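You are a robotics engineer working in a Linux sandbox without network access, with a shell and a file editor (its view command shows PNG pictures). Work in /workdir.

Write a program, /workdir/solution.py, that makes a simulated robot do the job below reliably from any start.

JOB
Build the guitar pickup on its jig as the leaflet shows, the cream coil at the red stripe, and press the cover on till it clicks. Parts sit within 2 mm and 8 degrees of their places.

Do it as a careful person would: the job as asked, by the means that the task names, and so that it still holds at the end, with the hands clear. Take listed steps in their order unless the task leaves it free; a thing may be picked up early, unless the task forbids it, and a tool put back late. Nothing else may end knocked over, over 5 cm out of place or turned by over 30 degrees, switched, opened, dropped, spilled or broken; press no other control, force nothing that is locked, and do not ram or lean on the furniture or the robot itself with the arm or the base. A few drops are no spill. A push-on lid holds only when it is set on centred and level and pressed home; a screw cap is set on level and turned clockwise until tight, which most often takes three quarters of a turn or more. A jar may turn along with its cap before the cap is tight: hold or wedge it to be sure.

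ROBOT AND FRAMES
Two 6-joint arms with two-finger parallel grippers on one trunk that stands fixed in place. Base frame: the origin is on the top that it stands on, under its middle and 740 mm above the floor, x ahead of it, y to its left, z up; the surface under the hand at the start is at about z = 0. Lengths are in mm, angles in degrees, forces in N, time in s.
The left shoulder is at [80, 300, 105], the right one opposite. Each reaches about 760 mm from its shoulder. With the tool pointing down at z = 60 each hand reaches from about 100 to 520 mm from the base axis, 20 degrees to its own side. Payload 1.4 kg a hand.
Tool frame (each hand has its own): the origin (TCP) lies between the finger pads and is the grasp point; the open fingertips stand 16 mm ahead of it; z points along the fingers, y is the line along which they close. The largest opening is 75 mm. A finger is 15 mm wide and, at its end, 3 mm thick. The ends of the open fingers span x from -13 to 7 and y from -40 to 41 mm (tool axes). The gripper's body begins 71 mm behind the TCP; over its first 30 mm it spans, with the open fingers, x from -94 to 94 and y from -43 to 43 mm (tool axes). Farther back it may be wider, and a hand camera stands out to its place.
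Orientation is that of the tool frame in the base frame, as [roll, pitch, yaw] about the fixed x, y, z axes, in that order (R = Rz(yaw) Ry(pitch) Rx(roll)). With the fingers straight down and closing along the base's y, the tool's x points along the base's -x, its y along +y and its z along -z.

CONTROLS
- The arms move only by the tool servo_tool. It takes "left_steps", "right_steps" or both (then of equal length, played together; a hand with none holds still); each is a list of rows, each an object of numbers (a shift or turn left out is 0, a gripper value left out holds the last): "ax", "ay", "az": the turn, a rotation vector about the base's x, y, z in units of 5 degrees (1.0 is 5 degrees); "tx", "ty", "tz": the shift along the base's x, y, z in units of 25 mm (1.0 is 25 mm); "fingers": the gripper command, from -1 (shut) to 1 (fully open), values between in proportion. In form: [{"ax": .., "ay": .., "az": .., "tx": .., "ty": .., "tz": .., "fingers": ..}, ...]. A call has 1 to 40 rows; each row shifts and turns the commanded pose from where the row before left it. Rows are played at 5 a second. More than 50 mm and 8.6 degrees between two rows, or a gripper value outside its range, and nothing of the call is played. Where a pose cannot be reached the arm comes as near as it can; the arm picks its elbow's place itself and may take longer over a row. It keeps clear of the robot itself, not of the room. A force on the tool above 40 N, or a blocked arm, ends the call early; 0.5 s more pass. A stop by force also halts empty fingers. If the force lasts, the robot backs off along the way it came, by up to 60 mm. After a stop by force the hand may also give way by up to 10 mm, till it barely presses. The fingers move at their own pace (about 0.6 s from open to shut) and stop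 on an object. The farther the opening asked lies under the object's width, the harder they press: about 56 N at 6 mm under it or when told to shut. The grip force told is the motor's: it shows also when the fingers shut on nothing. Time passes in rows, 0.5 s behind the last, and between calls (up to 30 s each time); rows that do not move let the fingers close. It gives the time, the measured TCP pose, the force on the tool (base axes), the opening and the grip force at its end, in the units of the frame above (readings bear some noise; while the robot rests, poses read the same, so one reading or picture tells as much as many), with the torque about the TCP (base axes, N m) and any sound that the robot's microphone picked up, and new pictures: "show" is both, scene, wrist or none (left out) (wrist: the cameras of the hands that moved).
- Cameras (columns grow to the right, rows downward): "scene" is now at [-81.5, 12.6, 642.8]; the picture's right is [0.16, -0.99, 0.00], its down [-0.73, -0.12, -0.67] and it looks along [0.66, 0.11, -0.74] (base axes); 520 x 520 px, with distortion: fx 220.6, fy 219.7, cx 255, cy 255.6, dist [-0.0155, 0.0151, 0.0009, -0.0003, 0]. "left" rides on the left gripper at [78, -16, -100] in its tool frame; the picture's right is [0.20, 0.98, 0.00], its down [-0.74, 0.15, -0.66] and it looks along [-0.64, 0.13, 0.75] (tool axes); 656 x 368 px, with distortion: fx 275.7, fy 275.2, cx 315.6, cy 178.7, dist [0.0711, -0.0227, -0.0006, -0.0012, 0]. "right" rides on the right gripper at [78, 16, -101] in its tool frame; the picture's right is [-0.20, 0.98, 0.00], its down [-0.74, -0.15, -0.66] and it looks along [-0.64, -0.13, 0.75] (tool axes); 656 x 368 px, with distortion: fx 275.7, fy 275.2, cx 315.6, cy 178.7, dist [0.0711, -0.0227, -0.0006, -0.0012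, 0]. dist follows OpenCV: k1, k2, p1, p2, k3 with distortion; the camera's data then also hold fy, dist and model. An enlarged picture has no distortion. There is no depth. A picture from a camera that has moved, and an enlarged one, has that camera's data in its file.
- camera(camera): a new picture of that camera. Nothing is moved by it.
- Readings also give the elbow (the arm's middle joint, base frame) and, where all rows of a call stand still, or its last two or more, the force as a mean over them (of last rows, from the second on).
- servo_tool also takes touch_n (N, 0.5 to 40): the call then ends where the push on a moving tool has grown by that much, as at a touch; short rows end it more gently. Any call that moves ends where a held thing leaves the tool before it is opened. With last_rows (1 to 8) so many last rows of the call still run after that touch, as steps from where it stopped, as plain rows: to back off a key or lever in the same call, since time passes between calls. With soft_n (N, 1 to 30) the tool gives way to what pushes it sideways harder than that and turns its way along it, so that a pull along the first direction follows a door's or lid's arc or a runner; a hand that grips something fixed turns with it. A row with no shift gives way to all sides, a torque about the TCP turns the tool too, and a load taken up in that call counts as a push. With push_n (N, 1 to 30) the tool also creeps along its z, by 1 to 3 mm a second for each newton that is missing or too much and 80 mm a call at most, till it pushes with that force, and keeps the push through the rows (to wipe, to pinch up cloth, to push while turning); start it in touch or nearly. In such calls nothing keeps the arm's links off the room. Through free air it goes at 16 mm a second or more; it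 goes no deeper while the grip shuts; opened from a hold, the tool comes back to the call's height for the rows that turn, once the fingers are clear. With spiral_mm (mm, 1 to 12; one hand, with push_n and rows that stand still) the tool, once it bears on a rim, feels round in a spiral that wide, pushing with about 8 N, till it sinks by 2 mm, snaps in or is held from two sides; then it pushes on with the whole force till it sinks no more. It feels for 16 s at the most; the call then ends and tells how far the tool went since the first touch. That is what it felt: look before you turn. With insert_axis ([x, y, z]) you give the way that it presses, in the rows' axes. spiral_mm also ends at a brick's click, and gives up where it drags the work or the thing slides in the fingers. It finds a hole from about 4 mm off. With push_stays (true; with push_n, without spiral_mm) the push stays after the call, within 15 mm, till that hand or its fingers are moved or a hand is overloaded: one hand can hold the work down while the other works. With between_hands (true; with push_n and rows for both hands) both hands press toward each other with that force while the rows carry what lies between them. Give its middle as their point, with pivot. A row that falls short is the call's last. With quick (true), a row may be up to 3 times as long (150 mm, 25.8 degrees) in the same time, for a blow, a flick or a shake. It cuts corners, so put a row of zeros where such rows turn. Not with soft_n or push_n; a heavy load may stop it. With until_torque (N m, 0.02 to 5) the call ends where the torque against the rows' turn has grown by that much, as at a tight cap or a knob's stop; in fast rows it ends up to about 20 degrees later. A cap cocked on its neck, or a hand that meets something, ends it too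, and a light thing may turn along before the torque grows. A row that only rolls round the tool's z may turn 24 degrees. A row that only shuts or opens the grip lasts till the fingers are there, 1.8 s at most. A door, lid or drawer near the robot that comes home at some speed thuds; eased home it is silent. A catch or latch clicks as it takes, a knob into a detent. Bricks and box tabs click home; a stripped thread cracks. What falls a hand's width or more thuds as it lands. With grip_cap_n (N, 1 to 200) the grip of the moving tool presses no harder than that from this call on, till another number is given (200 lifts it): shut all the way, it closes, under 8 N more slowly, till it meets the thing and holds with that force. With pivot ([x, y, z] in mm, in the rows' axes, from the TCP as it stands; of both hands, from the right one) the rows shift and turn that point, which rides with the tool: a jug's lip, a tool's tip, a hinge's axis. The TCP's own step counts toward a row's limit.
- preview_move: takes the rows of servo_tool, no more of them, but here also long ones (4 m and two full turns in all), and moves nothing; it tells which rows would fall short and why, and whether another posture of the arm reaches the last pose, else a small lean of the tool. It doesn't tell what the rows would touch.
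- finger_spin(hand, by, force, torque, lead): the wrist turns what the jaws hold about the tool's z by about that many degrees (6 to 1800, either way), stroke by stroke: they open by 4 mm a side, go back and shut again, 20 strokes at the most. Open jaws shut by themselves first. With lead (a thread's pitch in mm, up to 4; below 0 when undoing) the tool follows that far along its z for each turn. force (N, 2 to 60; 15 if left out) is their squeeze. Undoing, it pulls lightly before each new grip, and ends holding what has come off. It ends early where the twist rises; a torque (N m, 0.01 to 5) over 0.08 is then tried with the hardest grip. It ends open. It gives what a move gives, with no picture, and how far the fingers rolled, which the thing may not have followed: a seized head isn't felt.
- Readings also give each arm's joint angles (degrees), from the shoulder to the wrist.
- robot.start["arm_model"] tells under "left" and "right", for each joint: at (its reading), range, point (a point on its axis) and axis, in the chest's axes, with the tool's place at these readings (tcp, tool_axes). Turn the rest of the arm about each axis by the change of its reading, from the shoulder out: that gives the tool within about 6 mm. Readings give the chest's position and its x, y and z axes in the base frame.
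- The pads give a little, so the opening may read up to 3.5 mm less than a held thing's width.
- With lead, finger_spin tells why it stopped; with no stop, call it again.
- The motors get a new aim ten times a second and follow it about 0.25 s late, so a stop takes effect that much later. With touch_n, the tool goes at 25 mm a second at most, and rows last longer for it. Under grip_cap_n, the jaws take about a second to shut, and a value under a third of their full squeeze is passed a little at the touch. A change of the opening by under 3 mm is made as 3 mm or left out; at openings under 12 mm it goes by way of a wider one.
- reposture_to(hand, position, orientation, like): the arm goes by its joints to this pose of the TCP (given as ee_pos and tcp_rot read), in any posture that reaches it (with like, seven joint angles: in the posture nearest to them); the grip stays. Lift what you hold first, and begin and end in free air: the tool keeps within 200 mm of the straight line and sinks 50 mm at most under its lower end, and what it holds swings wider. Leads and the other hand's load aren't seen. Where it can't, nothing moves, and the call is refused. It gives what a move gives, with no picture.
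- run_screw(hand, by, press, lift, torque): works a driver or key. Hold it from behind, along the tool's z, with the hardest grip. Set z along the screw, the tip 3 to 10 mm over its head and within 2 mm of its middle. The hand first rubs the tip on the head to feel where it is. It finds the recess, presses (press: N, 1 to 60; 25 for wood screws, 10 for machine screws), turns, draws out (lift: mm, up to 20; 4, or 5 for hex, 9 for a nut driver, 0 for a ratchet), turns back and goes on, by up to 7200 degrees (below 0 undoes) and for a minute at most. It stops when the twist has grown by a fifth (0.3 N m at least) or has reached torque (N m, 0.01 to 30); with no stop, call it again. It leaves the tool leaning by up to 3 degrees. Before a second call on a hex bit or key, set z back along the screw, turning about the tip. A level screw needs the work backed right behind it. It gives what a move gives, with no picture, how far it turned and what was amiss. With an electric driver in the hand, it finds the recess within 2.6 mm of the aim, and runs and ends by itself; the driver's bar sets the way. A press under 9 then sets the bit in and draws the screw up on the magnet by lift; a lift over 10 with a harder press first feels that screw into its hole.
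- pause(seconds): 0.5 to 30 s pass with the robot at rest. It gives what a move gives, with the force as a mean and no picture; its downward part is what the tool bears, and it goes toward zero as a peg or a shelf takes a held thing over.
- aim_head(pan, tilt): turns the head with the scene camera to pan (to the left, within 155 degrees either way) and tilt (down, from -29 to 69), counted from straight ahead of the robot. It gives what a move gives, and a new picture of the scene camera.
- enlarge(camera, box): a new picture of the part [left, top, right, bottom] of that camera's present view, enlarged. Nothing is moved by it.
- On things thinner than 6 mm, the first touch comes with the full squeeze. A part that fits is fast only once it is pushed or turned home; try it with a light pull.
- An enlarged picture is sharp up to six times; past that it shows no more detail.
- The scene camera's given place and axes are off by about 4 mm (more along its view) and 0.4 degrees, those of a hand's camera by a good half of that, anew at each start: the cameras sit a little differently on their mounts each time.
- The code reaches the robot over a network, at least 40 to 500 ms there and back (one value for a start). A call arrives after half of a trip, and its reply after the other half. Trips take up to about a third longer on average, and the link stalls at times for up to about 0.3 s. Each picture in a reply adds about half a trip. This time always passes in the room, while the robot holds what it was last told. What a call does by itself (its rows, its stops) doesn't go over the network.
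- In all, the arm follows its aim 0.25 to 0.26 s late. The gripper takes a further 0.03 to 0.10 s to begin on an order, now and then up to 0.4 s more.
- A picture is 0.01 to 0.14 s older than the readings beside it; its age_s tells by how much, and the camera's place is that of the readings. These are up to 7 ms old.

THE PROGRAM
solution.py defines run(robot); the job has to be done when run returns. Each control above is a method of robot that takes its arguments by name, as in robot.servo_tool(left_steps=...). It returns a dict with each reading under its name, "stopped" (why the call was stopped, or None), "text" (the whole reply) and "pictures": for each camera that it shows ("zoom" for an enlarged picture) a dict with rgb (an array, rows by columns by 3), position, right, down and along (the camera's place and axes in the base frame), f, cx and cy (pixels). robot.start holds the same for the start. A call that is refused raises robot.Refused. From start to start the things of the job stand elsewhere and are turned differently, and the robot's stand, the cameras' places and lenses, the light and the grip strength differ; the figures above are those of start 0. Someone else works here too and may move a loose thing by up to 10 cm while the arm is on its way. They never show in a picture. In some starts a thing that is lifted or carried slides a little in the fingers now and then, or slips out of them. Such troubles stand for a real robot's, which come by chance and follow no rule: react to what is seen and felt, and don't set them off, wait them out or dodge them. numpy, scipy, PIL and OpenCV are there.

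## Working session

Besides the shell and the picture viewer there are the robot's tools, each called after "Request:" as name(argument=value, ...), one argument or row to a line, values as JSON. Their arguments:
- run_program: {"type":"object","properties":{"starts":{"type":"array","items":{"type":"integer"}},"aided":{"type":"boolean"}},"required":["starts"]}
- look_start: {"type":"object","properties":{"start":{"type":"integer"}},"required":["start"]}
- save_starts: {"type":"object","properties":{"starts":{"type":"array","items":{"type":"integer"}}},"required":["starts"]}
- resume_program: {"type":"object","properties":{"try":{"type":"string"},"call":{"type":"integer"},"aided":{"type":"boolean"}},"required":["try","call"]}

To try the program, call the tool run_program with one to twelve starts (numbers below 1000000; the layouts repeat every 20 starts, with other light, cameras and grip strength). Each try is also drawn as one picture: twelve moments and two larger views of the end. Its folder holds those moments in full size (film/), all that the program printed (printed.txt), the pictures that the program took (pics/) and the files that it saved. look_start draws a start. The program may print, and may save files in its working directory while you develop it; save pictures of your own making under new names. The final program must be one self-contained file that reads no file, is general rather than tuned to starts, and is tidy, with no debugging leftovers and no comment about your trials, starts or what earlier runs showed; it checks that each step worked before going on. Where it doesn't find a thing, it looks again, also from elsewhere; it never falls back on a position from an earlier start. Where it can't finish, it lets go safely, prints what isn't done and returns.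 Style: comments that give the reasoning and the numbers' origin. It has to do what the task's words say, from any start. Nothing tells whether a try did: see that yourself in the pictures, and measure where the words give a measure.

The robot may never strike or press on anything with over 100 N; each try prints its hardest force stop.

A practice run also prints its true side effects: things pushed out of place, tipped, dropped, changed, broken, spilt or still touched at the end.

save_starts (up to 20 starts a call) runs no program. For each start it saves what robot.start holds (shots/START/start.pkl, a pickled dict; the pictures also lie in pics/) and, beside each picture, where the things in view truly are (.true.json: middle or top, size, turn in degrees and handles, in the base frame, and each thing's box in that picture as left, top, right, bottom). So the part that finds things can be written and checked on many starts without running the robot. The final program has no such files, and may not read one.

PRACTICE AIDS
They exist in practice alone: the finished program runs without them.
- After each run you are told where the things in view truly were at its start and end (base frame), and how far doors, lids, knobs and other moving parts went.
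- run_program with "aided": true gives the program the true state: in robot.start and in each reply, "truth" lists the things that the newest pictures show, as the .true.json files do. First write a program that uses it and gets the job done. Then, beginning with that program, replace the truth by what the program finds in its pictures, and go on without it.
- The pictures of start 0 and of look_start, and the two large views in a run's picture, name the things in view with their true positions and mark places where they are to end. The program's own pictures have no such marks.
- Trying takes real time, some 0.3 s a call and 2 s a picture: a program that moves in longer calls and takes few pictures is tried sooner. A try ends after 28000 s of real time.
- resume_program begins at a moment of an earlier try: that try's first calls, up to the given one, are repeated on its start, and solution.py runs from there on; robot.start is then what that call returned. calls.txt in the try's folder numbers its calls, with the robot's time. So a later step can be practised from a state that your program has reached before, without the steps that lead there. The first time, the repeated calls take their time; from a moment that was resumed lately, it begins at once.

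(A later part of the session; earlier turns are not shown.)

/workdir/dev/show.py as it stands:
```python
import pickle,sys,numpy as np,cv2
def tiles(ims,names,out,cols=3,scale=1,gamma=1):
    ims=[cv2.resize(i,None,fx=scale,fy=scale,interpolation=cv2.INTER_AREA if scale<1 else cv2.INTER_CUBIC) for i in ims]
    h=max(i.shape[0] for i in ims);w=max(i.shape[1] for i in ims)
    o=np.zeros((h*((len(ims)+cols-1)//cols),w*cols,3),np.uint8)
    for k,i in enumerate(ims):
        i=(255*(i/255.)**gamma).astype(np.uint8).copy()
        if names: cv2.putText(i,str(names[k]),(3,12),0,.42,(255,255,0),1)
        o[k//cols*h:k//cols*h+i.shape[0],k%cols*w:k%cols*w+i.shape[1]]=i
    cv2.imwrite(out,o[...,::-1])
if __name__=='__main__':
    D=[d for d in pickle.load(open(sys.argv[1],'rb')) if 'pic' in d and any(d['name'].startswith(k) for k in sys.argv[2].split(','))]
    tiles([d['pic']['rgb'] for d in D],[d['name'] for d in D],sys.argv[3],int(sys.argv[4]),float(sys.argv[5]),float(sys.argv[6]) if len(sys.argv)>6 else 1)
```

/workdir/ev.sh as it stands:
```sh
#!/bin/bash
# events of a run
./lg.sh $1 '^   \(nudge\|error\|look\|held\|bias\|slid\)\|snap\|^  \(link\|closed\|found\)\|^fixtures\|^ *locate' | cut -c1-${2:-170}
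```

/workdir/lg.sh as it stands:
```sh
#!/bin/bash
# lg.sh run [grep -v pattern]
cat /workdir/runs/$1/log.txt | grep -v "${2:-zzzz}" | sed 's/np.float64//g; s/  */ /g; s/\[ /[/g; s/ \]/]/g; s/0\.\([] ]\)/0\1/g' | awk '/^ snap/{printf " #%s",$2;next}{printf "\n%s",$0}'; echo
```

View /tmp/a.png

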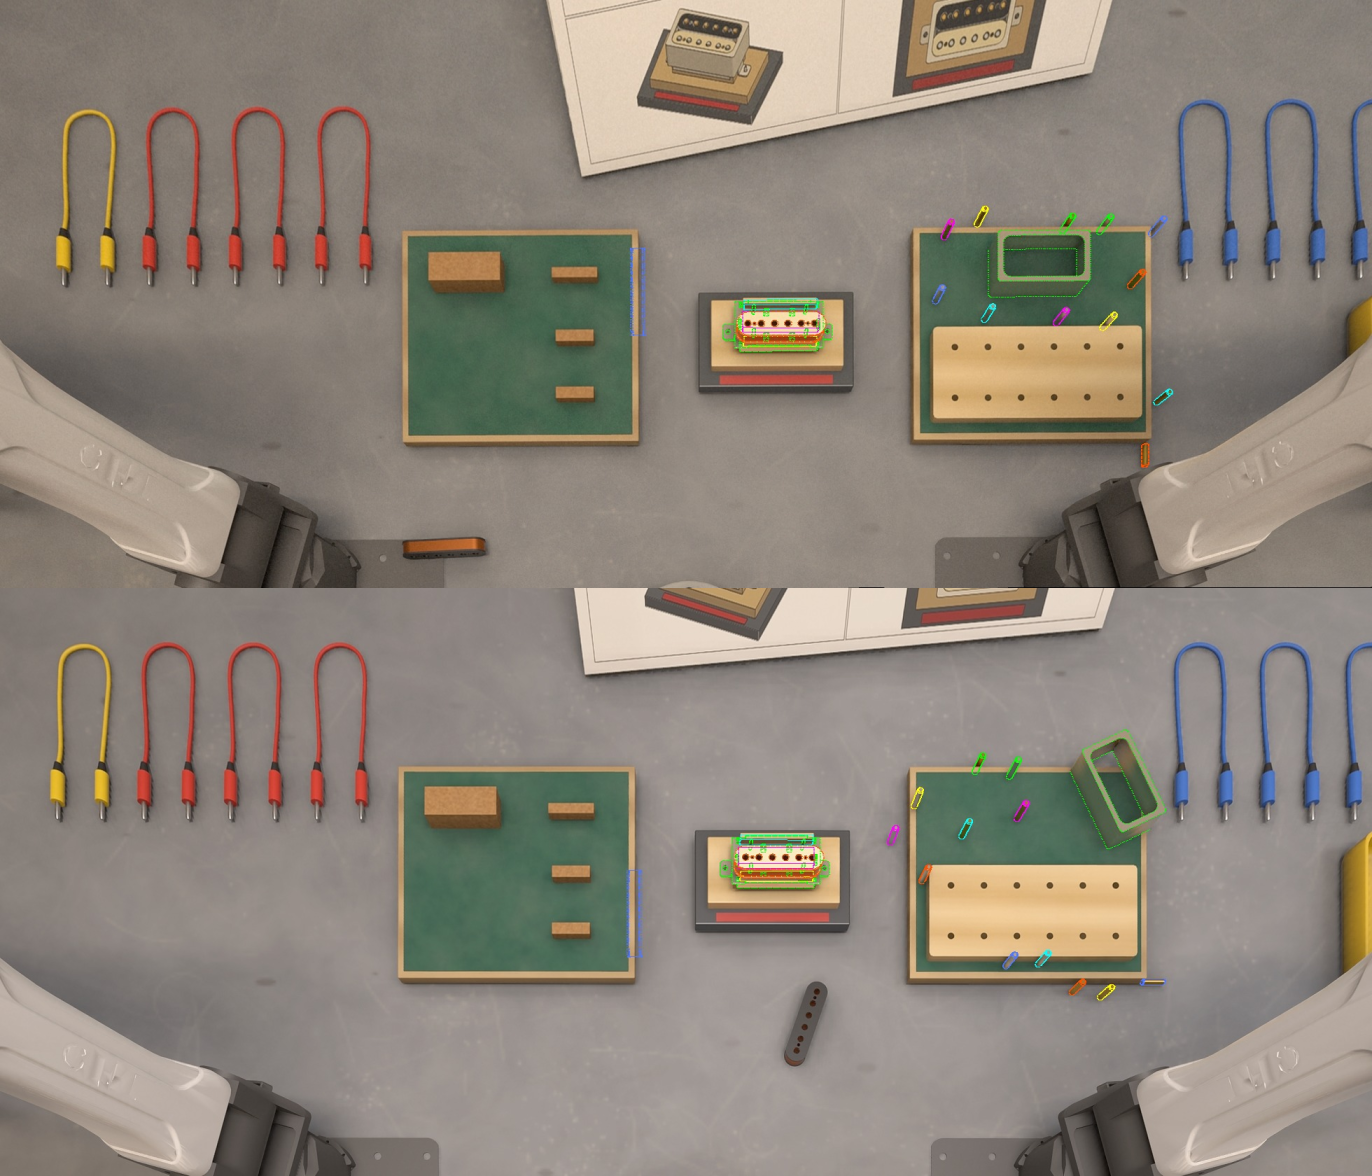

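```bash
cd /workdir; ./lg.sh 031_start2 '^   nudge' | awk '/== 7 silver pole try 0/,/== 7 silver pole try 2/' | cut -c1-190;  ./lg.sh 031_start16 '^   nudge' | awk '/== 10 silver pole try 1/,/== 10 silver pole try 3/' | cut -c1-190; ./lg.sh 031_start10 '^   nudge' | awk '/== 11 silver pole try 0/,/== 11 silver pole try 4/' | cut -c1-190; ./ev.sh 031_start16 150 | awk '/== 0 /,/== 5 black coil try 0/' | grep -v '^MAP\|^SWEEP.*\[\]' | head -40
```

```text
== 7 silver pole try 0 call 285 t 507.4 cpu 61
NO GRIP; inspecting [179.62 -23.94 2.38]
 look 0 dbias [-0.24 -0.76 1.16 -0.97 0.6 -0.06] jig 0.68/210 pole_board 0.88/298 coil_board 0.84/49 baseplate 0.69/117 bobbin 0.75/317 bobbin 0.77/171 sd [0.19 0.18 0.38]
 bias right [68. 15. 94. 69. 90 2.] [-1.1 0.1 0.81 0.82 0.08 -1.11] #119
 look 280 dbias [-0.04 -0.08 0.19 -0.16 0.01 -0.1] jig 0.67/16 pole_board 0.85/204 sd [0.21 0.23 0.39] #120
 revised True [1.31 0.02 -0 -0.01 -0 0.65] [('silver', (0.54), np.float32(0.08))] #121
== 7 silver pole try 1 call 289 t 525.3 cpu 68
grip pole [180.93 -23.92 2.37] [0 1. 0] True left cost 5.2 4.76 11.76 tool [1. 0.03 -0 0.02 -0.57 -0.82]
 look 0 dbias [-0.08 0.45 0.48 -0.19 0.35 -0.73] jig 0.67/89 pole_board 0.87/326 bobbin 0.88/290 bobbin 0.91/134 cover 0.73/143 sd [0.21 0.28 0.24]
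 bias left [61. -18. 133. 27. 73. -21.] [0.32 2.45 -0.95 0.99 2.61 -2.16] #122
 look 280 dbias [-0.07 -0.02 0.06 -0.04 -0.12 -0.12] jig 0.56/80 pole_board 0.80/379 sd [0.18 0.29 0.27] #123
 revised False [0 0 0 0 0 0] [] #124
== 7 silver pole try 2 call 293 t 545.6 cpu 74
== 10 silver pole try 1 call 545 t 980.2 cpu 136
NO GRIP; inspecting [169.94 -70.5 2.38]
 look 0 dbias [0.07 0.05 -0.05 0.04 -0.18 0.2] jig 0.75/209 pole_board 0.77/60 coil_board 0.89/259 baseplate 0.72/108 bobbin 0.77/217 bobbin 0.86/89 sd [0.22 0.21 0.28]
 bias right [64. 6. 105. 67. 89. -3.] [-0.13 -0.28 0.76 0.68 -0.28 3.05] #238
 look 280 dbias [-0.13 0.05 -0.01 -0.04 -0.1 0.01] jig 0.71/230 sd [0.42 0.33 0.78] #239
 revised True [0.12 -0.61 0 0 -0.01 1.85] [('silver', (0.56), np.float32(0.11))] #240
== 10 silver pole try 2 call 548 t 988.7 cpu 141
grip pole [170.06 -71.11 2.38] [-0 1. -0] True right cost 4.6 4.76 11.76 tool [-0.04 1. -0 0.5 0.02 -0.87]
 look 0 dbias [0.57 -0.47 -0.01 0.71 0.13 -0.07] jig 0.76/214 pole_board 0.88/385 coil_board 0.80/289 baseplate 0.73/107 bobbin 0.75/288 bobbin 0.77/88 sd [0.19 0.23 0.17]
 bias right [77. -25. 134. 43. 119. 69.] [0.3 -0.71 0.74 1.35 -0.25 3.] #241
 look 280 dbias [-0.12 0.14 -0.01 -0.12 0.02 -0.12] jig 0.64/215 pole_board 0.11/6 sd [0.31 0.29 0.3] #242
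 revised False [0 0 0 0 0 0] [] #243
== 10 silver pole try 3 call 551 t 999.0 cpu 146
== 11 silver pole try 0 call 369 t 589.0 cpu 83
grip pole [300.99 -428.38 2.38] [-0 1. 0] False right cost 3.0 18.0 25.0 tool [0.98 0.2 0 0 0 -1.]
 look 0 dbias [0.35 -0.38 0.46 0.29 -0.3 1.36] pole_board 0.89/148 sd [0.38 0.58 0.43]
 bias right [-35. -6. 116. 53. 90 47.] [0.27 0.1 0.27 0.83 -0.17 -2.51] #164
 look 280 dbias [0.39 -0.48 0.49 -0.41 0.51 0.2] pole_board 0.86/134 sd [0.26 0.53 0.31] #165
 revised True [-0.67 -1.38 0.01 0 -0 -0.55] [('gold', (0.67), np.float32(1.41)), ('silver', (0.62), np.float32(0.14))] #166
 error [-20.34 9.45 3.82 4.35 -0.27] h 80.7 miss 24.92
 error [0.43 -2.35 1.67 -0.62 0.2] h 22.3 miss 2.65
 error [0.32 -1.15 0.44 0.39 0.28] h 13.5 miss 1.34
 look 280 dbias [0.02 0.01 -0.16 -0.04 0.08 0.23] pole_board 0.87/105 pole 0.29/46 sd [0.1 0.19 0.35] #167
 error [-0.85 -0.04 0.6 0.6 0.38] h 13.9 miss 0.96
 look 280 dbias [0.04 -0.09 0.05 -0.08 0.15 0.1] pole_board 0.86/91 pole 0.60/43 sd [0.16 0.24 0.39] #168
 error [-0.21 -0.09 0.73 0.46 0.36] h -0.1 miss 0.14
 closed 16.6 18.0
 look 200 dbias [-0.05 -0.01 0.03 -0.06 -0.14 -0.11] pole_board 0.90/59 pole 0.12/32 sd [0.17 0.28 0.43] #169
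 link [-0.32 -0.74 -0.05 30.15 0.72 -49.23] 0.12
ASIDE [300.4 -429.41 2.35] [0.2 0.87 -0.44]
 held [0 -0.01 -0.01 -0.02 -0.01 0.03] 0.12 58
 look 0 dbias [0.01 0.02 -0.05 0.29 0.09 -0.05] pole_board 0.94/119 sd [0.42 0.46 0.45]
 bias right [-36. -5. 116. 51. 90 46.] [0.69 -0.44 0.64 0.53 0.52 -2.15] #170
 error [-23.96 15.89 1.26 0.71 2.43] h 77.5 miss 14.37
 error [0.73 0.53 0.92 -0.06 0.72] h 21.3 miss 0.45
 error [-0.71 1.29 0.93 0.03 0.89] h 14.2 miss 0.73
 held [0 -0.02 -0.01 -0.01 0 0.01] 0.25 58
 look 0 dbias [-0.05 -0.04 0.11 -0.29 -0.1 -0.03] pole_board 0.88/184 sd [0.11 0.16 0.27]
 bias right [-36. 5. 121. 46. 90 45.] [0.64 -0.47 0.75 0.24 0.42 -2.18] #171
 error [-1.94 1.9 0.91 0.11 1.01] h 13.9 miss 1.36
 error [0.79 0.07 0.81 -0.02 0.68] h 13.9 miss 0.40
 held [-0.02 -0.02 -0.03 -0.02 0.02 0.02] 0.22 57
 look 0 dbias [-0.03 -0.01 0.04 -0.06 -0.07 -0.05] pole_board 0.88/185 sd [0.1 0.16 0.26]
 bias right [-36. 5. 121. 47. 90 45.] [0.61 -0.48 0.79 0.18 0.35 -2.24] #172
 error [0.19 0.37 0.72 0.07 0.77] h 13.9 miss 0.24
== 11 silver pole try 1 call 390 t 625.6 cpu 86
NO GRIP; inspecting [298.65 -429.8 2.38]
 look 0 dbias [-0.24 0.12 -0.25 0.03 -0.56 -0.22] pole_board 0.95/169 cover 0.93/291 sd [0.3 0.37 0.68]
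 bias right [-29. 10 101. 68. 90 3.] [0.37 -0.37 0.54 0.21 -0.21 -2.46] #173
 look 280 dbias [0.04 0.18 -0.07 0.02 0.06 0.01] pole_board 0.95/128 sd [0.22 0.37 0.48] #174
 revised False [0 0 0 0 0 0] [('gold', (0.61), np.float32(1.41))] #175
== 11 silver pole try 2 call 393 t 632.0 cpu 90
SEARCH 0
fixtures jig 0.79/209 pole_board 0.91/447 coil_board 0.81/364 [0 -0 -0.55 0.17 0.05 -0]
FIXTURE MOVED [1.44 -0.18 0 -0 -0 0.54]
MAP co 0.74 pog0.79 pog0.77 pog0.75 pog0.71 pog0.64 pos0.58 pog0.50 #176
NO GRIP; inspecting [304.49 -428.66 2.38]
 look 0 dbias [0.27 0.32 -0.46 0.1 -0.21 -0.4] pole_board 0.95/180 cover 0.94/291 sd [0.31 0.36 0.66]
 bias right [-28. 11. 100 69. 90 3.] [0.69 0.13 0.01 0.33 -0.35 -2.84] #177
 look 280 dbias [0.08 0.23 -0.18 0.14 0.12 0.07] pole_board 0.95/132 sd [0.26 0.38 0.5] #178
 revised True [-1.11 -0.63 0.01 0 -0 -2.18] [('silver', (0.59), np.float32(0.13)), ('gold', (0.59), np.float32(1.46))] #179
== 11 silver pole try 3 call 410 t 651.6 cpu 98
grip pole [303.37 -429.29 2.39] [-0 1. 0] True right cost 6.6 4.76 8.76 tool [-0.23 0.97 -0 0.63 0.15 -0.77]
 look 0 dbias [0.32 -0.22 0.92 -0.97 0.06 0.66] jig 0.71/25 pole_board 0.93/417 cover 0.77/275 sd [0.34 0.15 0.25]
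 bias right [-53. -29. 138. 43. 55. -56.] [1.08 0.14 0.74 -0.5 -0.18 -2.11] #180
 look 280 dbias [0.15 0.07 -0.08 0.01 0.17 0.08] pole_board 0.91/205 sd [0.3 0.16 0.26] #181
 revised False [0 0 0 0 0 0] [('gold', (0.57), np.float32(1.46))] #182
== 11 silver pole try 4 call 413 t 658.0 cpu 99
== 0 baseplate try 0 call 16 t 12.7 cpu 24
grip baseplate [308.07 173.04 28.81] [0 0 1.] True left cost 0.0 36.0 43.0 tool [1. -0.07 0 0 -0 -1.]
 PLACED [-0.24 0.29 -0.06 0.03 0.07 0] 0.75
== 1 magnet try 0 call 46 t 90.3 cpu 28
grip magnet [301.78 88.18 22.9] [0 0 1.] True left cost 0.0 12.3 19.3 tool [1. -0.07 0 0 -0 -1.]
 PLACED [-0.26 0.32 -0.06 0.04 0.08 -0.06] 0.83
== 2 spacer try 0 call 71 t 130.7 cpu 30
grip spacer [207. 94.96 22.92] [0 0 1.] True right cost 0.0 4.0 11.0 tool [-1. 0.07 -0 0 -0 -1.]
 PLACED [-0.08 -0.26 -0.04 0.06 0.01 -0.55] 0.92
== 3 spacer try 0 call 103 t 189.2 cpu 34
grip spacer [251.9 91.67 22.92] [0 0 1.] True left cost 0.0 4.0 11.0 tool [1. -0.07 0 0 -0 -1.]
NOT IN
 PLACED [-0.23 -0.74 1.6 -0.69 0.22 0.02] 0.88
== 3 spacer try 1 call 144 t 259.9 cpu 38
grip spacer [232.72 -70.03 37.72] [0.01 -0 1.] True right cost 4.0 56.0 63.0 tool [-0.01 1. -0.01 -0 -0.01 -1.]
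LENIENT 0.8
NOT IN
NOT IN
NOT IN
TROUBLE the part does not go in call 185
== 3 spacer try 2 call 185 t 332.6 cpu 43
ASIDE [160 -70 3.22] [0 0 1.]
 PLACED [-1.12 -1.04 -0.35 -1.63 -9.59 -0.51] 0.58
NO GRIP; inspecting [205.46 180.09 14.]
 revised False [0 0 0 0 0 0] []
== 3 spacer try 3 call 215 t 399.4 cpu 60
SEARCH 1
SEARCH 2
grip spacer [160.22 -69.09 2.93] [0 0 1.] True left cost 1.9 4.0 11.0 tool [1. 0 -0 -0 -0.28 -0.96]
 PLACED [0.09 0.23 -0.05 0.02 -0.02 0.2] 0.75
== 4 cream coil try 0 call 309 t 556.1 cpu 88
grip bobbin [213.35 179.88 17.66] [0 -0 1.] True left cost 0.0 66.7 73.7 tool [0.07 1. 0 0 0 -1.]
 PLACED [-0.02 0.28 0.55 0.08 -0.07 0.07] 0.92
== 5 black coil try 0 call 343 t 611.0 cpu 92
```

```bash
cd /workdir; cat > ov2.py <<'E'
import sys,cv2,numpy as np,os
# ov2.py cols scale run:n,n ...
cols=int(sys.argv[1]);sc=float(sys.argv[2]);ims=[]
for a in sys.argv[3:]:
    r,ns=a.split(':')
    for n in ns.split(','):
        im=cv2.imread('/workdir/runs/%s/o/%03d.jpg'%(r,int(n)));im=cv2.resize(im,(int(656*sc),int(368*sc)),interpolation=cv2.INTER_AREA if sc<1 else cv2.INTER_CUBIC)
        cv2.putText(im,r[4:]+' '+n,(2,14),0,.5,(0,255,255),1);ims.append(im)
ims+=[ims[0]*0]*(-len(ims)%cols)
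if os.path.exists('/tmp/a.png'): os.remove('/tmp/a.png')
cv2.imwrite('/tmp/a.png',np.vstack([np.hstack(ims[k:k+cols]) for k in range(0,len(ims),cols)]))
E
python3 ov2.py 2 1 031_start2:121,124 031_start16:240,243 031_start10:168,169,179,182
```

```text
(no output)
```

View /tmp/a.png

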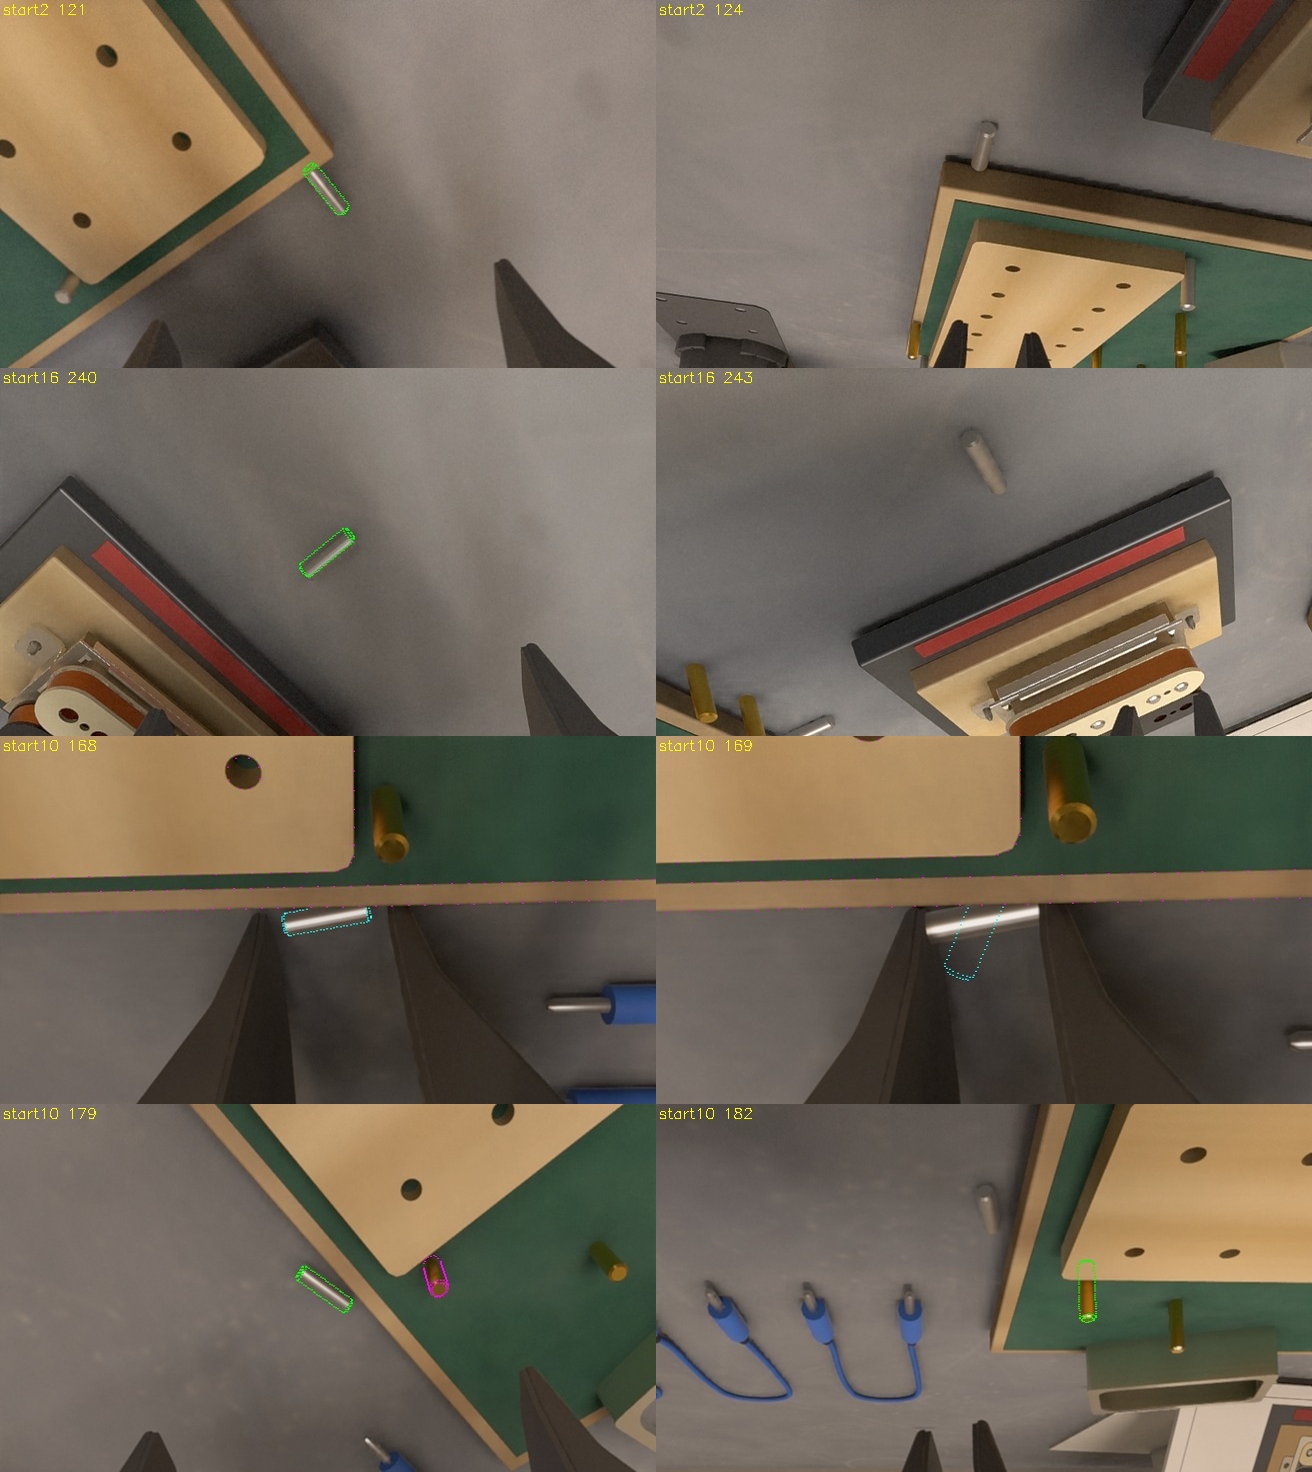

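```bash
cd /workdir; ./lg.sh 031_start16 '^   held\|^     locate' | awk '/== 3 spacer try 0/,/== 3 spacer try 1/' | awk '/link/,0' | cut -c1-150 | tail -42; grep -h '^MAP ba' runs/03*/log.txt runs/029*/log.txt | cut -c1-60
```

```text
 error [0.05 -0.12 0.32 0.05 0.1] h 11.9 miss 0.36
 look 200 dbias [0 0.11 0.03 -0.22 -0.12 0.08] jig 0.79/166 baseplate 0.75/155 sd [0.19 0.21 0.24] #49
 error [0.15 0.67 0.31 -0.39 0.61] h 10.8 miss 1.86
 nudge [0 -0.39 0 0 0 0] got [0.05 -0.14 0.21 -0.11 -0.03 0.01]
 error [0.72 0.59 0.35 -0.41 0.65] h 10.9 miss 2.46
 nudge [0 -0.38 0 0 0 0] got [-0.1 -0.5 0.79 -0.1 0.07 -0]
 error [0.88 -2.29 0.08 -0.44 0.55] h 11.3 miss 6.17
 nudge [0 -0.32 0 0 0 0] got [-0.02 -0.23 -0.07 -0.01 -0.02 -0.02]
 error [0.65 -2.01 0.13 -0.44 0.55] h 13.1 miss 5.34
 look 200 dbias [0.09 0.04 -0.04 0.07 0.02 0.02] jig 0.80/164 baseplate 0.78/158 sd [0.18 0.2 0.23] #50
 error [1.35 -2.08 0.04 -0.46 0.63] h 13.2 miss 6.25
 nudge [0 0 0 -0.57 0.28 0.63] got [0.01 0.03 -0.11 -0.35 0.22 0.3]
 error [0.19 -0.44 0.35 -0.09 0.34] h 13.2 miss 1.27
 look 200 dbias [-0.02 0.01 0 0.03 -0 -0.03] jig 0.78/165 baseplate 0.78/156 sd [0.18 0.22 0.22] #51
 error [0.12 -0.68 0.44 -0.06 0.36] h 13.2 miss 1.78
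 nudge [0 0 0 -0.14 -0.04 0] got [0.05 -0.03 0 -0.25 -0.02 0.02]
 error [0.07 0.55 0.7 0.03 0.39] h 13.2 miss 1.46
 look 200 dbias [0 -0.01 0.01 -0.01 0.03 0.01] jig 0.79/164 baseplate 0.78/158 sd [0.18 0.23 0.22] #52
 error [-0.13 0.33 0.67 0 0.32] h 13.1 miss 0.98
 nudge [0 2.45 0 0 0 0] got [0.17 1.83 -0.08 0.02 0.07 0.15]
 nudge [0 0.67 0 0 0 0] got [-0.03 0.06 -0.06 -0 0 -0.03]
 look 200 dbias [-0.16 0.02 -0.09 -0 -0.09 -0.08] jig 0.77/155 baseplate 0.79/147 sd [0.16 0.22 0.24] #53
 error [-0.22 0.79 0.59 -0.03 0.13] h 1.1 miss 0.82
NOT IN
 nudge [0 -1.9 0 0 0 0] got [-0.08 -2.3 -0.13 -0.01 -0.07 -0.08]
 error [-0.92 1.42 0.91 0.03 0.13] h 17.2 miss 4.24
 nudge [0 0.58 0 0.36 -0.09 0] got [-0 0.13 0.08 0.11 0.02 -0]
 error [-0.66 0.64 0.76 -0.01 0.14] h 16.1 miss 2.31
 look 200 dbias [0.04 -0.03 0.04 -0 0.04 0.03] jig 0.80/167 baseplate 0.76/168 sd [0.19 0.22 0.22] #54
 error [0 0.45 0.6 0.06 0.26] h 16.1 miss 1.17
 nudge [0 0.4 0 0.09 0 0] got [0.05 0.37 -0.1 0.12 0.06 0.06]
 error [0.26 0.34 0.49 0.08 0.24] h 14.1 miss 1.12
 look 200 dbias [-0 0.03 -0.02 0.02 0.05 -0.02] jig 0.79/164 baseplate 0.75/159 sd [0.18 0.21 0.21] #55
 error [0.1 0.35 0.53 0.03 0.26] h 14.0 miss 0.97
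 nudge [0 2.59 0 0 0 0] got [0 2.09 -0.14 0.1 0.12 -0.04]
 nudge [0 0.59 0 0 0 0] got [0.04 0.28 -0.52 0.14 -0.04 0.04]
 look 200 dbias [-0.02 0.03 -0.04 0.02 -0.08 0.01] jig 0.79/156 baseplate 0.73/151 sd [0.16 0.19 0.26] #56
 error [-0.2 1.22 0.3 -0.1 0.27] h 0.9 miss 1.24
 nudge [0 -3.24 0 0 0 0] got [-0.16 -3.02 -0.02 -0.06 -0.03 -0.04]
 look 200 dbias [0.08 -0.04 0.07 0.08 0.01 -0.01] jig 0.75/191 baseplate 0.72/219 sd [0.2 0.24 0.21] #57 #58
 PLACED [-0.23 -0.74 1.6 -0.69 0.22 0.02] 0.88
== 3 spacer try 1 call 144 t 259.9 cpu 38
MAP ba 0.67 mag0.71 spw0.68 spw0.65 bob0.72 boc0.66 co 0.68 
MAP ba 0.64 mag0.71 spw0.70 spw0.69 boc0.82 bob0.70 co 0.63 
MAP ba 0.68 mag0.73 spw0.73 spw0.68 boc0.79 bob0.78 co 0.84 
MAP ba 0.62 mag0.71 spw0.69 spw0.69 boc0.75 bob0.74 co 0.73 
MAP ba 0.67 mag0.73 spw0.70 spw0.69 boc0.82 bob0.80 co 0.78 
MAP ba 0.63 mag0.68 spw0.69 spw0.65 boc0.74 bob0.72 co 0.75 
MAP ba 0.68 mag0.73 spw0.70 spw0.69 boc0.76 bob0.76 co 0.73 
MAP ba 0.68 mag0.71 spw0.70 spw0.69 boc0.82 bob0.71 co 0.63 
MAP ba 0.69 mag0.72 spw0.72 spw0.72 boc0.79 bob0.78 co 0.72 
MAP ba 0.68 mag0.77 spw0.74 spw0.68 boc0.78 bob0.78 co 0.84 
MAP ba 0.66 mag0.71 spw0.69 spw0.69 boc0.76 bob0.74 co 0.73 
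MAP ba 0.66 mag0.72 spw0.69 spw0.69 boc0.81 bob0.81 co 0.78 
MAP ba 0.65 mag0.75 spw0.68 spw0.68 boc0.75 bob0.74 co 0.68 
MAP ba 0.64 mag0.71 spw0.70 spw0.69 boc0.82 bob0.71 co 0.63 
MAP ba 0.67 mag0.73 spw0.73 spw0.68 bob0.79 boc0.78 co 0.84 
MAP ba 0.69 mag0.73 spw0.67 spw0.66 boc0.78 bob0.78 co 0.83 
```

```bash
cd /workdir; ./lg.sh 031_start19 '^   nudge\|^     locate' | awk '/== 15 gold pole try 0/,/== 16 gold pole try 0/' | cut -c1-150 | head -75
```

```text
== 15 gold pole try 0 call 513 t 889.5 cpu 94
grip pole [347.21 -236.74 21.] [0 0 1.] True right cost 0.0 4.76 11.76 tool [-0.26 0.97 -0 0 0 -1.]
 look 0 dbias [0.41 0.3 -0.32 -0.03 -0.42 0.79] jig 0.76/108 pole_board 0.70/116 coil_board 0.79/26 bobbin 0.76/224 cover 0.94/156 sd [0.33 0.18 0.29]
 bias right [14. 5. 106. 56. 92. 4.] [-0.98 2.81 -2.36 3.26 -2.35 -5.37] #236
 look 280 dbias [-0.14 0.34 -0.13 -0.03 -0.19 -0.05] jig 0.46/48 pole_board 0.64/75 sd [0.48 0.25 0.35] #237
 revised True [1.06 0.12 0.01 -0.05 0.04 1.16] [('gold', (0.69), np.float32(1.22))] #238
 error [1.6 -3.65 -0.45 -0.68 2.19] h 47.1 miss 4.55
 error [1.17 0.67 0.32 -0.29 0.04] h 16.4 miss 1.50
 look 280 dbias [0.11 0.29 -0.47 0.14 0.03 -0.07] jig 0.52/27 pole_board 0.73/64 pole 0.84/71 sd [0.38 0.19 0.33] #239
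 error [-0.24 0.25 0.58 -0.23 -0.16] h 16.8 miss 0.39
 error [-0.22 0 0.58 -0.26 -0.15] h 14.5 miss 0.25
 look 280 dbias [-0.05 0.22 -0.27 0.19 -0.07 -0.24] jig 0.49/23 pole_board 0.81/64 pole 0.86/71 sd [0.38 0.18 0.31] #240
 error [-0.64 0.18 0.62 -0.3 -0.36] h 14.2 miss 0.76
 look 280 dbias [-0.1 0.12 -0.2 0.12 -0.05 -0.15] jig 0.45/18 pole_board 0.84/56 pole 0.82/71 sd [0.41 0.15 0.34] #241
 error [-0.7 0.03 0.56 -0.34 -0.49] h 0.7 miss 0.29
 closed 3.4 4.76
 look 200 dbias [0.01 0.16 -0.17 0.16 -0.03 -0.03] pole_board 0.78/31 pole 0.76/32 sd [0.51 0.16 0.48] #242
 link [0.81 0.26 0.82 0.45 -0.37 0.5] 0.76
 held [0.02 0.01 0.03 0.24 -0.28 0.01] 0.68 34
 look 0 dbias [-0 -1.48 1.64 -0.69 0.66 -0.3] jig 0.84/169 pole_board 0.43/75 coil_board 0.84/368 bobbin 0.84/172 baseplate 0.68/96 bobbin 0.83/278 sd
 bias right [36. 8. 99. 63. 93. 8.] [-1.15 2.46 -1.96 3.13 -2. -6.21] #243
 error [0.83 4.7 -0.21 1.99 -0] h 38.7 miss 12.56
 error [1.15 0.99 0.01 0.06 -0] h 26.9 miss 3.98
 error [0.57 0.21 -0.17 0.24 -0] h 20.7 miss 1.60
 held [0.03 -0.03 0.02 0.24 0.1 -0] 0.75 33
 look 200 dbias [-0.14 -0.07 -0.12 0.07 0.07 -0.02] jig 0.82/115 bobbin 0.77/157 baseplate 0.69/79 sd [0.2 0.18 0.15] #244
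 error [0.22 0.92 0.14 -0.1 0] h 21.4 miss 2.50
 error [0.06 0.09 0.04 -0.1 0] h 22.0 miss 0.28
 held [0.01 -0.01 0.02 0.42 0.16 0] 0.7 33
 look 200 dbias [-0.03 0.05 -0.02 0.03 0.03 0.04] jig 0.81/119 bobbin 0.78/156 baseplate 0.71/83 sd [0.21 0.18 0.14] #245
 error [0.13 0.51 0.25 -0.03 0] h 21.5 miss 1.39
 error [-1.16 0.07 -0.06 0.12 -0] h 21.3 miss 3.05
 held [0.02 -0 0.03 0.47 0.08 0] 0.72 33
 look 200 dbias [0.09 -0.01 -0.02 -0 0.01 -0.02] jig 0.82/118 bobbin 0.77/160 baseplate 0.68/77 sd [0.21 0.18 0.14] #246
 error [-0.73 -0.39 -0.03 0.26 -0] h 21.3 miss 2.19
 error [-0.69 -0.5 0.07 0.2 0] h 21.5 miss 2.25
 held [0.01 0.01 0.02 0.27 0.02 0] 0.72 33
 look 200 dbias [-0.05 -0.01 0.01 -0.03 -0.01 -0] jig 0.82/117 bobbin 0.81/156 baseplate 0.67/76 sd [0.21 0.18 0.14] #247
 error [-0.73 -0.44 -0.2 0.21 -0] h 21.4 miss 2.24
 error [-0.15 -0.51 -0.12 0.06 -0] h 21.6 miss 1.40
 held [0.01 0.04 0.03 0.62 0.21 0] 0.77 33
 look 200 dbias [-0.09 -0 0.03 0 0.03 0.01] jig 0.80/115 bobbin 0.79/155 baseplate 0.70/78 sd [0.22 0.19 0.14] #248
 error [-0.42 -0.16 0.27 0.15 0] h 21.4 miss 1.17
 error [0.12 0.54 0.35 -0.02 0] h 21.6 miss 1.46
 held [0 0.01 0.02 0.48 0.05 0] 0.69 33
 look 200 dbias [0.02 0.02 -0.03 0.01 -0 0.01] jig 0.82/116 bobbin 0.78/157 baseplate 0.72/77 sd [0.22 0.18 0.14] #249
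 error [-0 0.1 0.17 0.07 0] h 21.6 miss 0.26
 held [-0.03 0.06 0 0.11 -0.2 0] 0.73 33
 look 200 dbias [0.12 -0.21 -0.09 0.17 0.07 0.09] jig 0.83/118 bobbin 0.74/151 baseplate 0.72/73 sd [0.22 0.19 0.16] #250
 error [0.64 0.45 0.94 -1.62 0.01] h 18.9 miss 1.88
NOT IN
 error [-0.12 0.5 0.27 -0.68 0] h 20.2 miss 1.35
 held [-0.03 0.05 -0 0.16 -0.17 0] 0.72 33
 look 200 dbias [0.06 0.13 0.04 -0.05 0.01 0.02] jig 0.80/119 bobbin 0.80/150 baseplate 0.73/83 sd [0.22 0.19 0.15] #251
 error [0.3 0.19 0.37 -0.65 0] h 19.4 miss 0.92
 error [0.02 0.25 0.12 -0.28 0] h 20.9 miss 0.66
 held [-0.02 0.04 -0 0.23 -0.13 0] 0.7 33
 look 200 dbias [0.02 0.06 -0 0.02 -0.03 -0] jig 0.83/116 bobbin 0.81/149 baseplate 0.72/81 sd [0.22 0.18 0.14] #252
 error [-0.02 0.13 0.21 -0.3 0] h 20.6 miss 0.34
 held [-0.11 0.11 -0.05 0.27 -0.43 0] 0.67 32
 look 200 dbias [-0.01 -0.16 -0.08 0.07 0.17 0.09] jig 0.82/115 bobbin 0.76/150 baseplate 0.68/66 sd [0.23 0.19 0.16] #253
 error [0.58 0.58 1.34 -1.67 0.01] h 19.0 miss 2.14
NOT IN
 error [0.06 0.63 0.47 -0.34 0] h 20.2 miss 1.65
 held [-0.1 0.08 -0.05 0.23 -0.48 0] 0.67 33
 look 200 dbias [0.04 0.11 0.04 -0.04 -0.03 0.01] jig 0.81/118 bobbin 0.81/148 baseplate 0.71/81 sd [0.22 0.19 0.15] #254
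 error [0.17 0.28 0.37 -0.24 0] h 19.4 miss 0.87
 error [-0.54 -0.5 0.24 0.01 0] h 19.8 miss 1.94
 held [-0.08 0.09 -0.03 0.25 -0.25 0] 0.7 32
 look 200 dbias [-0.07 0.06 0.02 0 -0.02 -0.01] jig 0.82/115 bobbin 0.88/147 baseplate 0.69/74 sd [0.22 0.18 0.14] #255
 error [-0.66 -0.24 0.32 -0.18 0] h 19.3 miss 1.85
 error [-0.3 -0.23 0.25 -0.1 0] h 20.3 miss 1.00
 held [-0.08 0.1 -0.03 0.22 -0.23 0] 0.7 32
 look 200 dbias [-0.09 0.05 -0.03 -0.02 -0.05 -0.08] jig 0.82/114 bobbin 0.84/150 baseplate 0.68/78 sd [0.22 0.18 0.14] #256
 error [-0.68 -0.17 0.2 -0.14 0] h 20.0 miss 1.85
```

```bash
cd /workdir; ls dev dev/src; wc -l dev/src/*; cat dev/ed.py; cat dev/dev_solution.py; cat dev/lib.py
```

```text
dev:
__pycache__
an1.py
an2.py
build.py
dev_solution.py
ed.py
f1.py
head.txt
k0.py
kin0.py
lib.py
m0.py
old_view.py
p_poles.py
par.py
plot.py
show.py
src
t_bias.py
t_bias2.py
t_bias3.py
t_coil.py
t_col.py
t_crop.py
t_find.py
t_loc.py
t_map.py
t_odd.py
t_odd2.py
t_plan.py
t_pole.py
t_self.py
t_self2.py
t_v.py

dev/src:
a_geom.py
b_parts.py
c_view.py
d_arm.py
e_things.py
f_plan.py
g_find.py
h_table.py
i_job.py
j_run.py
   231 dev/src/a_geom.py
   122 dev/src/b_parts.py
   360 dev/src/c_view.py
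   252 dev/src/d_arm.py
   118 dev/src/e_things.py
   153 dev/src/f_plan.py
   353 dev/src/g_find.py
   142 dev/src/h_table.py
   604 dev/src/i_job.py
    11 dev/src/j_run.py
  2346 total
def sub(f,a,b,n=1):
    p='/workdir/dev/src/'+f+'.py';s=open(p).read()
    assert s.count(a)>=1,(f,a[:60],'missing')
    assert n==0 or s.count(a)==n,(f,a[:60],s.count(a))
    open(p,'w').write(s.replace(a,b))
def between(f,a,b,new):
    p='/workdir/dev/src/'+f+'.py';s=open(p).read()
    i=s.index(a);j=s.index(b,i) if b else len(s)
    open(p,'w').write(s[:i]+new+s[j:])
import sys, signal; sys.path.insert(0,'/workdir/dev')
import lib
def run(robot):
    def bark(*a): raise lib.Watchdog('ALARM')
    try: signal.signal(signal.SIGALRM, bark); signal.alarm(lib.LIMIT+120)
    except Exception as e: lib.log('no alarm', e)
    try: lib.run(robot)
    except lib.Watchdog as w:
        import traceback; lib.log('WATCHDOG', w, traceback.format_exc()[-900:])
    except Exception:
        import traceback; lib.log('CRASH', traceback.format_exc()); raise
import glob,os,pickle,json,time,sys
os.environ.setdefault('OMP_NUM_THREADS','1');os.environ.setdefault('OPENBLAS_NUM_THREADS','1')
_d=os.path.dirname(os.path.abspath(__file__))
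for _f in sorted(glob.glob(_d+'/src/*.py')): exec(compile(open(_f).read(),_f,'exec'))
cv2.setNumThreads(1)
np.set_printoptions(precision=2,suppress=True,linewidth=170)
sys.path.insert(0,_d)
from show import tiles
def loadpic(f):
    p=json.load(open(f[:-4]+'.json'));p['rgb']=cv2.imread(f)[...,::-1];return p
def draw(view,bodies,screens=(),up=1,gamma=.75,im=None):
    if im is None:
        im=cv2.resize(view.rgb,None,fx=up,fy=up,interpolation=cv2.INTER_CUBIC);im=(255*(im/255.)**gamma).astype(np.uint8)
    C=[(0,255,0),(255,0,255),(0,255,255),(255,255,0),(255,80,0),(80,120,255)]
    for k,b in enumerate(bodies):
        rows,uv,n=seen_edges(view,b,screens,most=3000)
        for u,v in np.round((uv+.5)*up-.5).astype(int): im[v,u]=C[k%6]; im[v,min(u+1,im.shape[1]-1)]=C[k%6]
    return im
def rd(S,h): return pose(Rotation.from_euler('xyz',S[h+'_tcp_rot'],degrees=True).as_matrix(),S[h+'_ee_pos'])
_log=[None,0]
def log(*a):
    if _log[0] is None: _log[0]=open('log.txt','w')
    print(*a,file=_log[0],flush=True)
def shares(fit): return ' '.join('%s %.2f/%d'%(nm(b),fit.share[b],n) for b,n in fit.count.items() if n>=1)
def nm(b): return [k for k,v in globals().items() if isinstance(v,Kind) and v is getattr(b,'kind',0)][0].lower() if hasattr(b,'kind') else 'finger'
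def freeze(job,*rest):
    import io;f=io.BytesIO();save((job,)+rest,f,job.robot);return f.getvalue()
def snap(view,bodies,screens,state=None,fit=None):
    if not os.environ.get('NOSNAP'):
        os.makedirs('o',exist_ok=True);_log[1]+=1
        cv2.imwrite('o/%03d.jpg'%_log[1],draw(view,bodies,screens)[...,::-1],[1,92]);log('      snap',_log[1])
        if state and (sum(fit.share[b]*n for b,n in fit.count.items())<.5*sum(fit.count.values())) and len(glob.glob('o/*.pkl'))<70: open('o/%03d.pkl'%_log[1],'wb').write(state)
def from_truth(start,jig_xy):
    L=json.load(open(glob.glob(f'/workdir/runs/00[34]_start{start}/truth.json')[0]));out=[Thing(JIG,at(*jig_xy,0,-90),steady=True),Thing(POLE_BOARD,at(jig_xy[0]+5,jig_xy[1]-205,0,-90),steady=True)]
    for t in L:
        n=t['name'];c=t['centre']
        for key,kind in (('baseplate',BASEPLATE),('magnet',MAGNET),('spacer',SPACER),('bobbin',BOBBIN),('cover',COVER),('pole',POLE),('coil parts',COIL_BOARD)):
            if key in n:
                T=at(*c,t['yaw'])
                if kind is POLE and t['tilt']>80: T=T@pose(turn([90,0,0]));T[2,3]=14.4 if c[2]>8 else 2.4
                if kind is COIL_BOARD: T[2,3]=0
                if kind is BOBBIN: T[2,3]=17.5 if c[2]>12 else 5.5
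                out.append(Thing(kind,T,n.split()[0] if kind in(BOBBIN,POLE) else None,kind is COIL_BOARD))
    return out
LIMIT=1500
class Watchdog(BaseException): pass
class Counting:
    def __init__(s,r): s.t0=time.time();s.r=r;s.n=0;s.start=r.start;s.Refused=r.Refused;s.t=0
    def __getattr__(s,k):
        def f(**a):
            if s.n>1800 or time.time()-s.t0>LIMIT: raise Watchdog('WATCHDOG %d calls %d s'%(s.n,time.time()-s.t0))
            s.n+=1;r=getattr(s.r,k)(**a);s.t=r.get('t',s.t);s.last=r;return r
        return f
def _named():
    d={k:v for k,v in globals().items() if isinstance(v,(Kind,))}
    d.update({k+'.shape':v.shape for k,v in list(d.items())});d.update({'F%d'%k:f for k,f in enumerate(FINGERS)});d['PALM']=PALM;return d
def save(obj,f,robot):
    ids={id(v):k for k,v in _named().items()};ids[id(robot) if robot is not None else 0]="robot"
    P=pickle.Pickler(open(f,'wb') if isinstance(f,str) else f);P.persistent_id=lambda o:ids.get(id(o));P.dump(obj)
def load(f,robot=None):
    d=_named();d['robot']=robot
    U=pickle.Unpickler(open(f,'rb'));U.persistent_load=lambda k:d[k];return U.load()

def _vget(s): return {k:v for k,v in s.__dict__.items() if k not in('image','maps')}
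def _vset(s,d): s.__dict__.update(d);s.image=cv2.GaussianBlur(s.rgb.astype(np.float32),(0,0),.7)
View.__getstate__=_vget;View.__setstate__=_vset
def survey_data(s):
    d=pickle.load(open(glob.glob(f'/workdir/runs/02[34]_start{s}/survey.pkl')[0],'rb'))
    return View(d['scene']),[View(p) for p in d['tiles']],d['truth']
def dump(name,job,*rest):
    if not os.environ.get('NOSNAP'):
        os.makedirs('o',exist_ok=True);open('o/%03d_%s.pkl'%(_log[1],name),'wb').write(freeze(job,*rest))
Relief.__getstate__=lambda s:{'z':__import__('zlib').compress(s.heights.tobytes(),1),'shape':s.heights.shape}
def _rset(s,d): s.heights=d['heights'] if 'heights' in d else np.frombuffer(__import__('zlib').decompress(d['z']),np.float32).reshape(d['shape']).copy()
Relief.__setstate__=_rset
def note_band(arm,q,dq,brief,lead,learn):
    with open('bands.txt','a') as f: f.write(json.dumps([arm.hand,bool(learn),arm.held is not None]+[np.round(x,3).tolist() for x in(q,dq,brief*1.,lead,arm.q-q,arm.T[:3,3])])+'\n')
```

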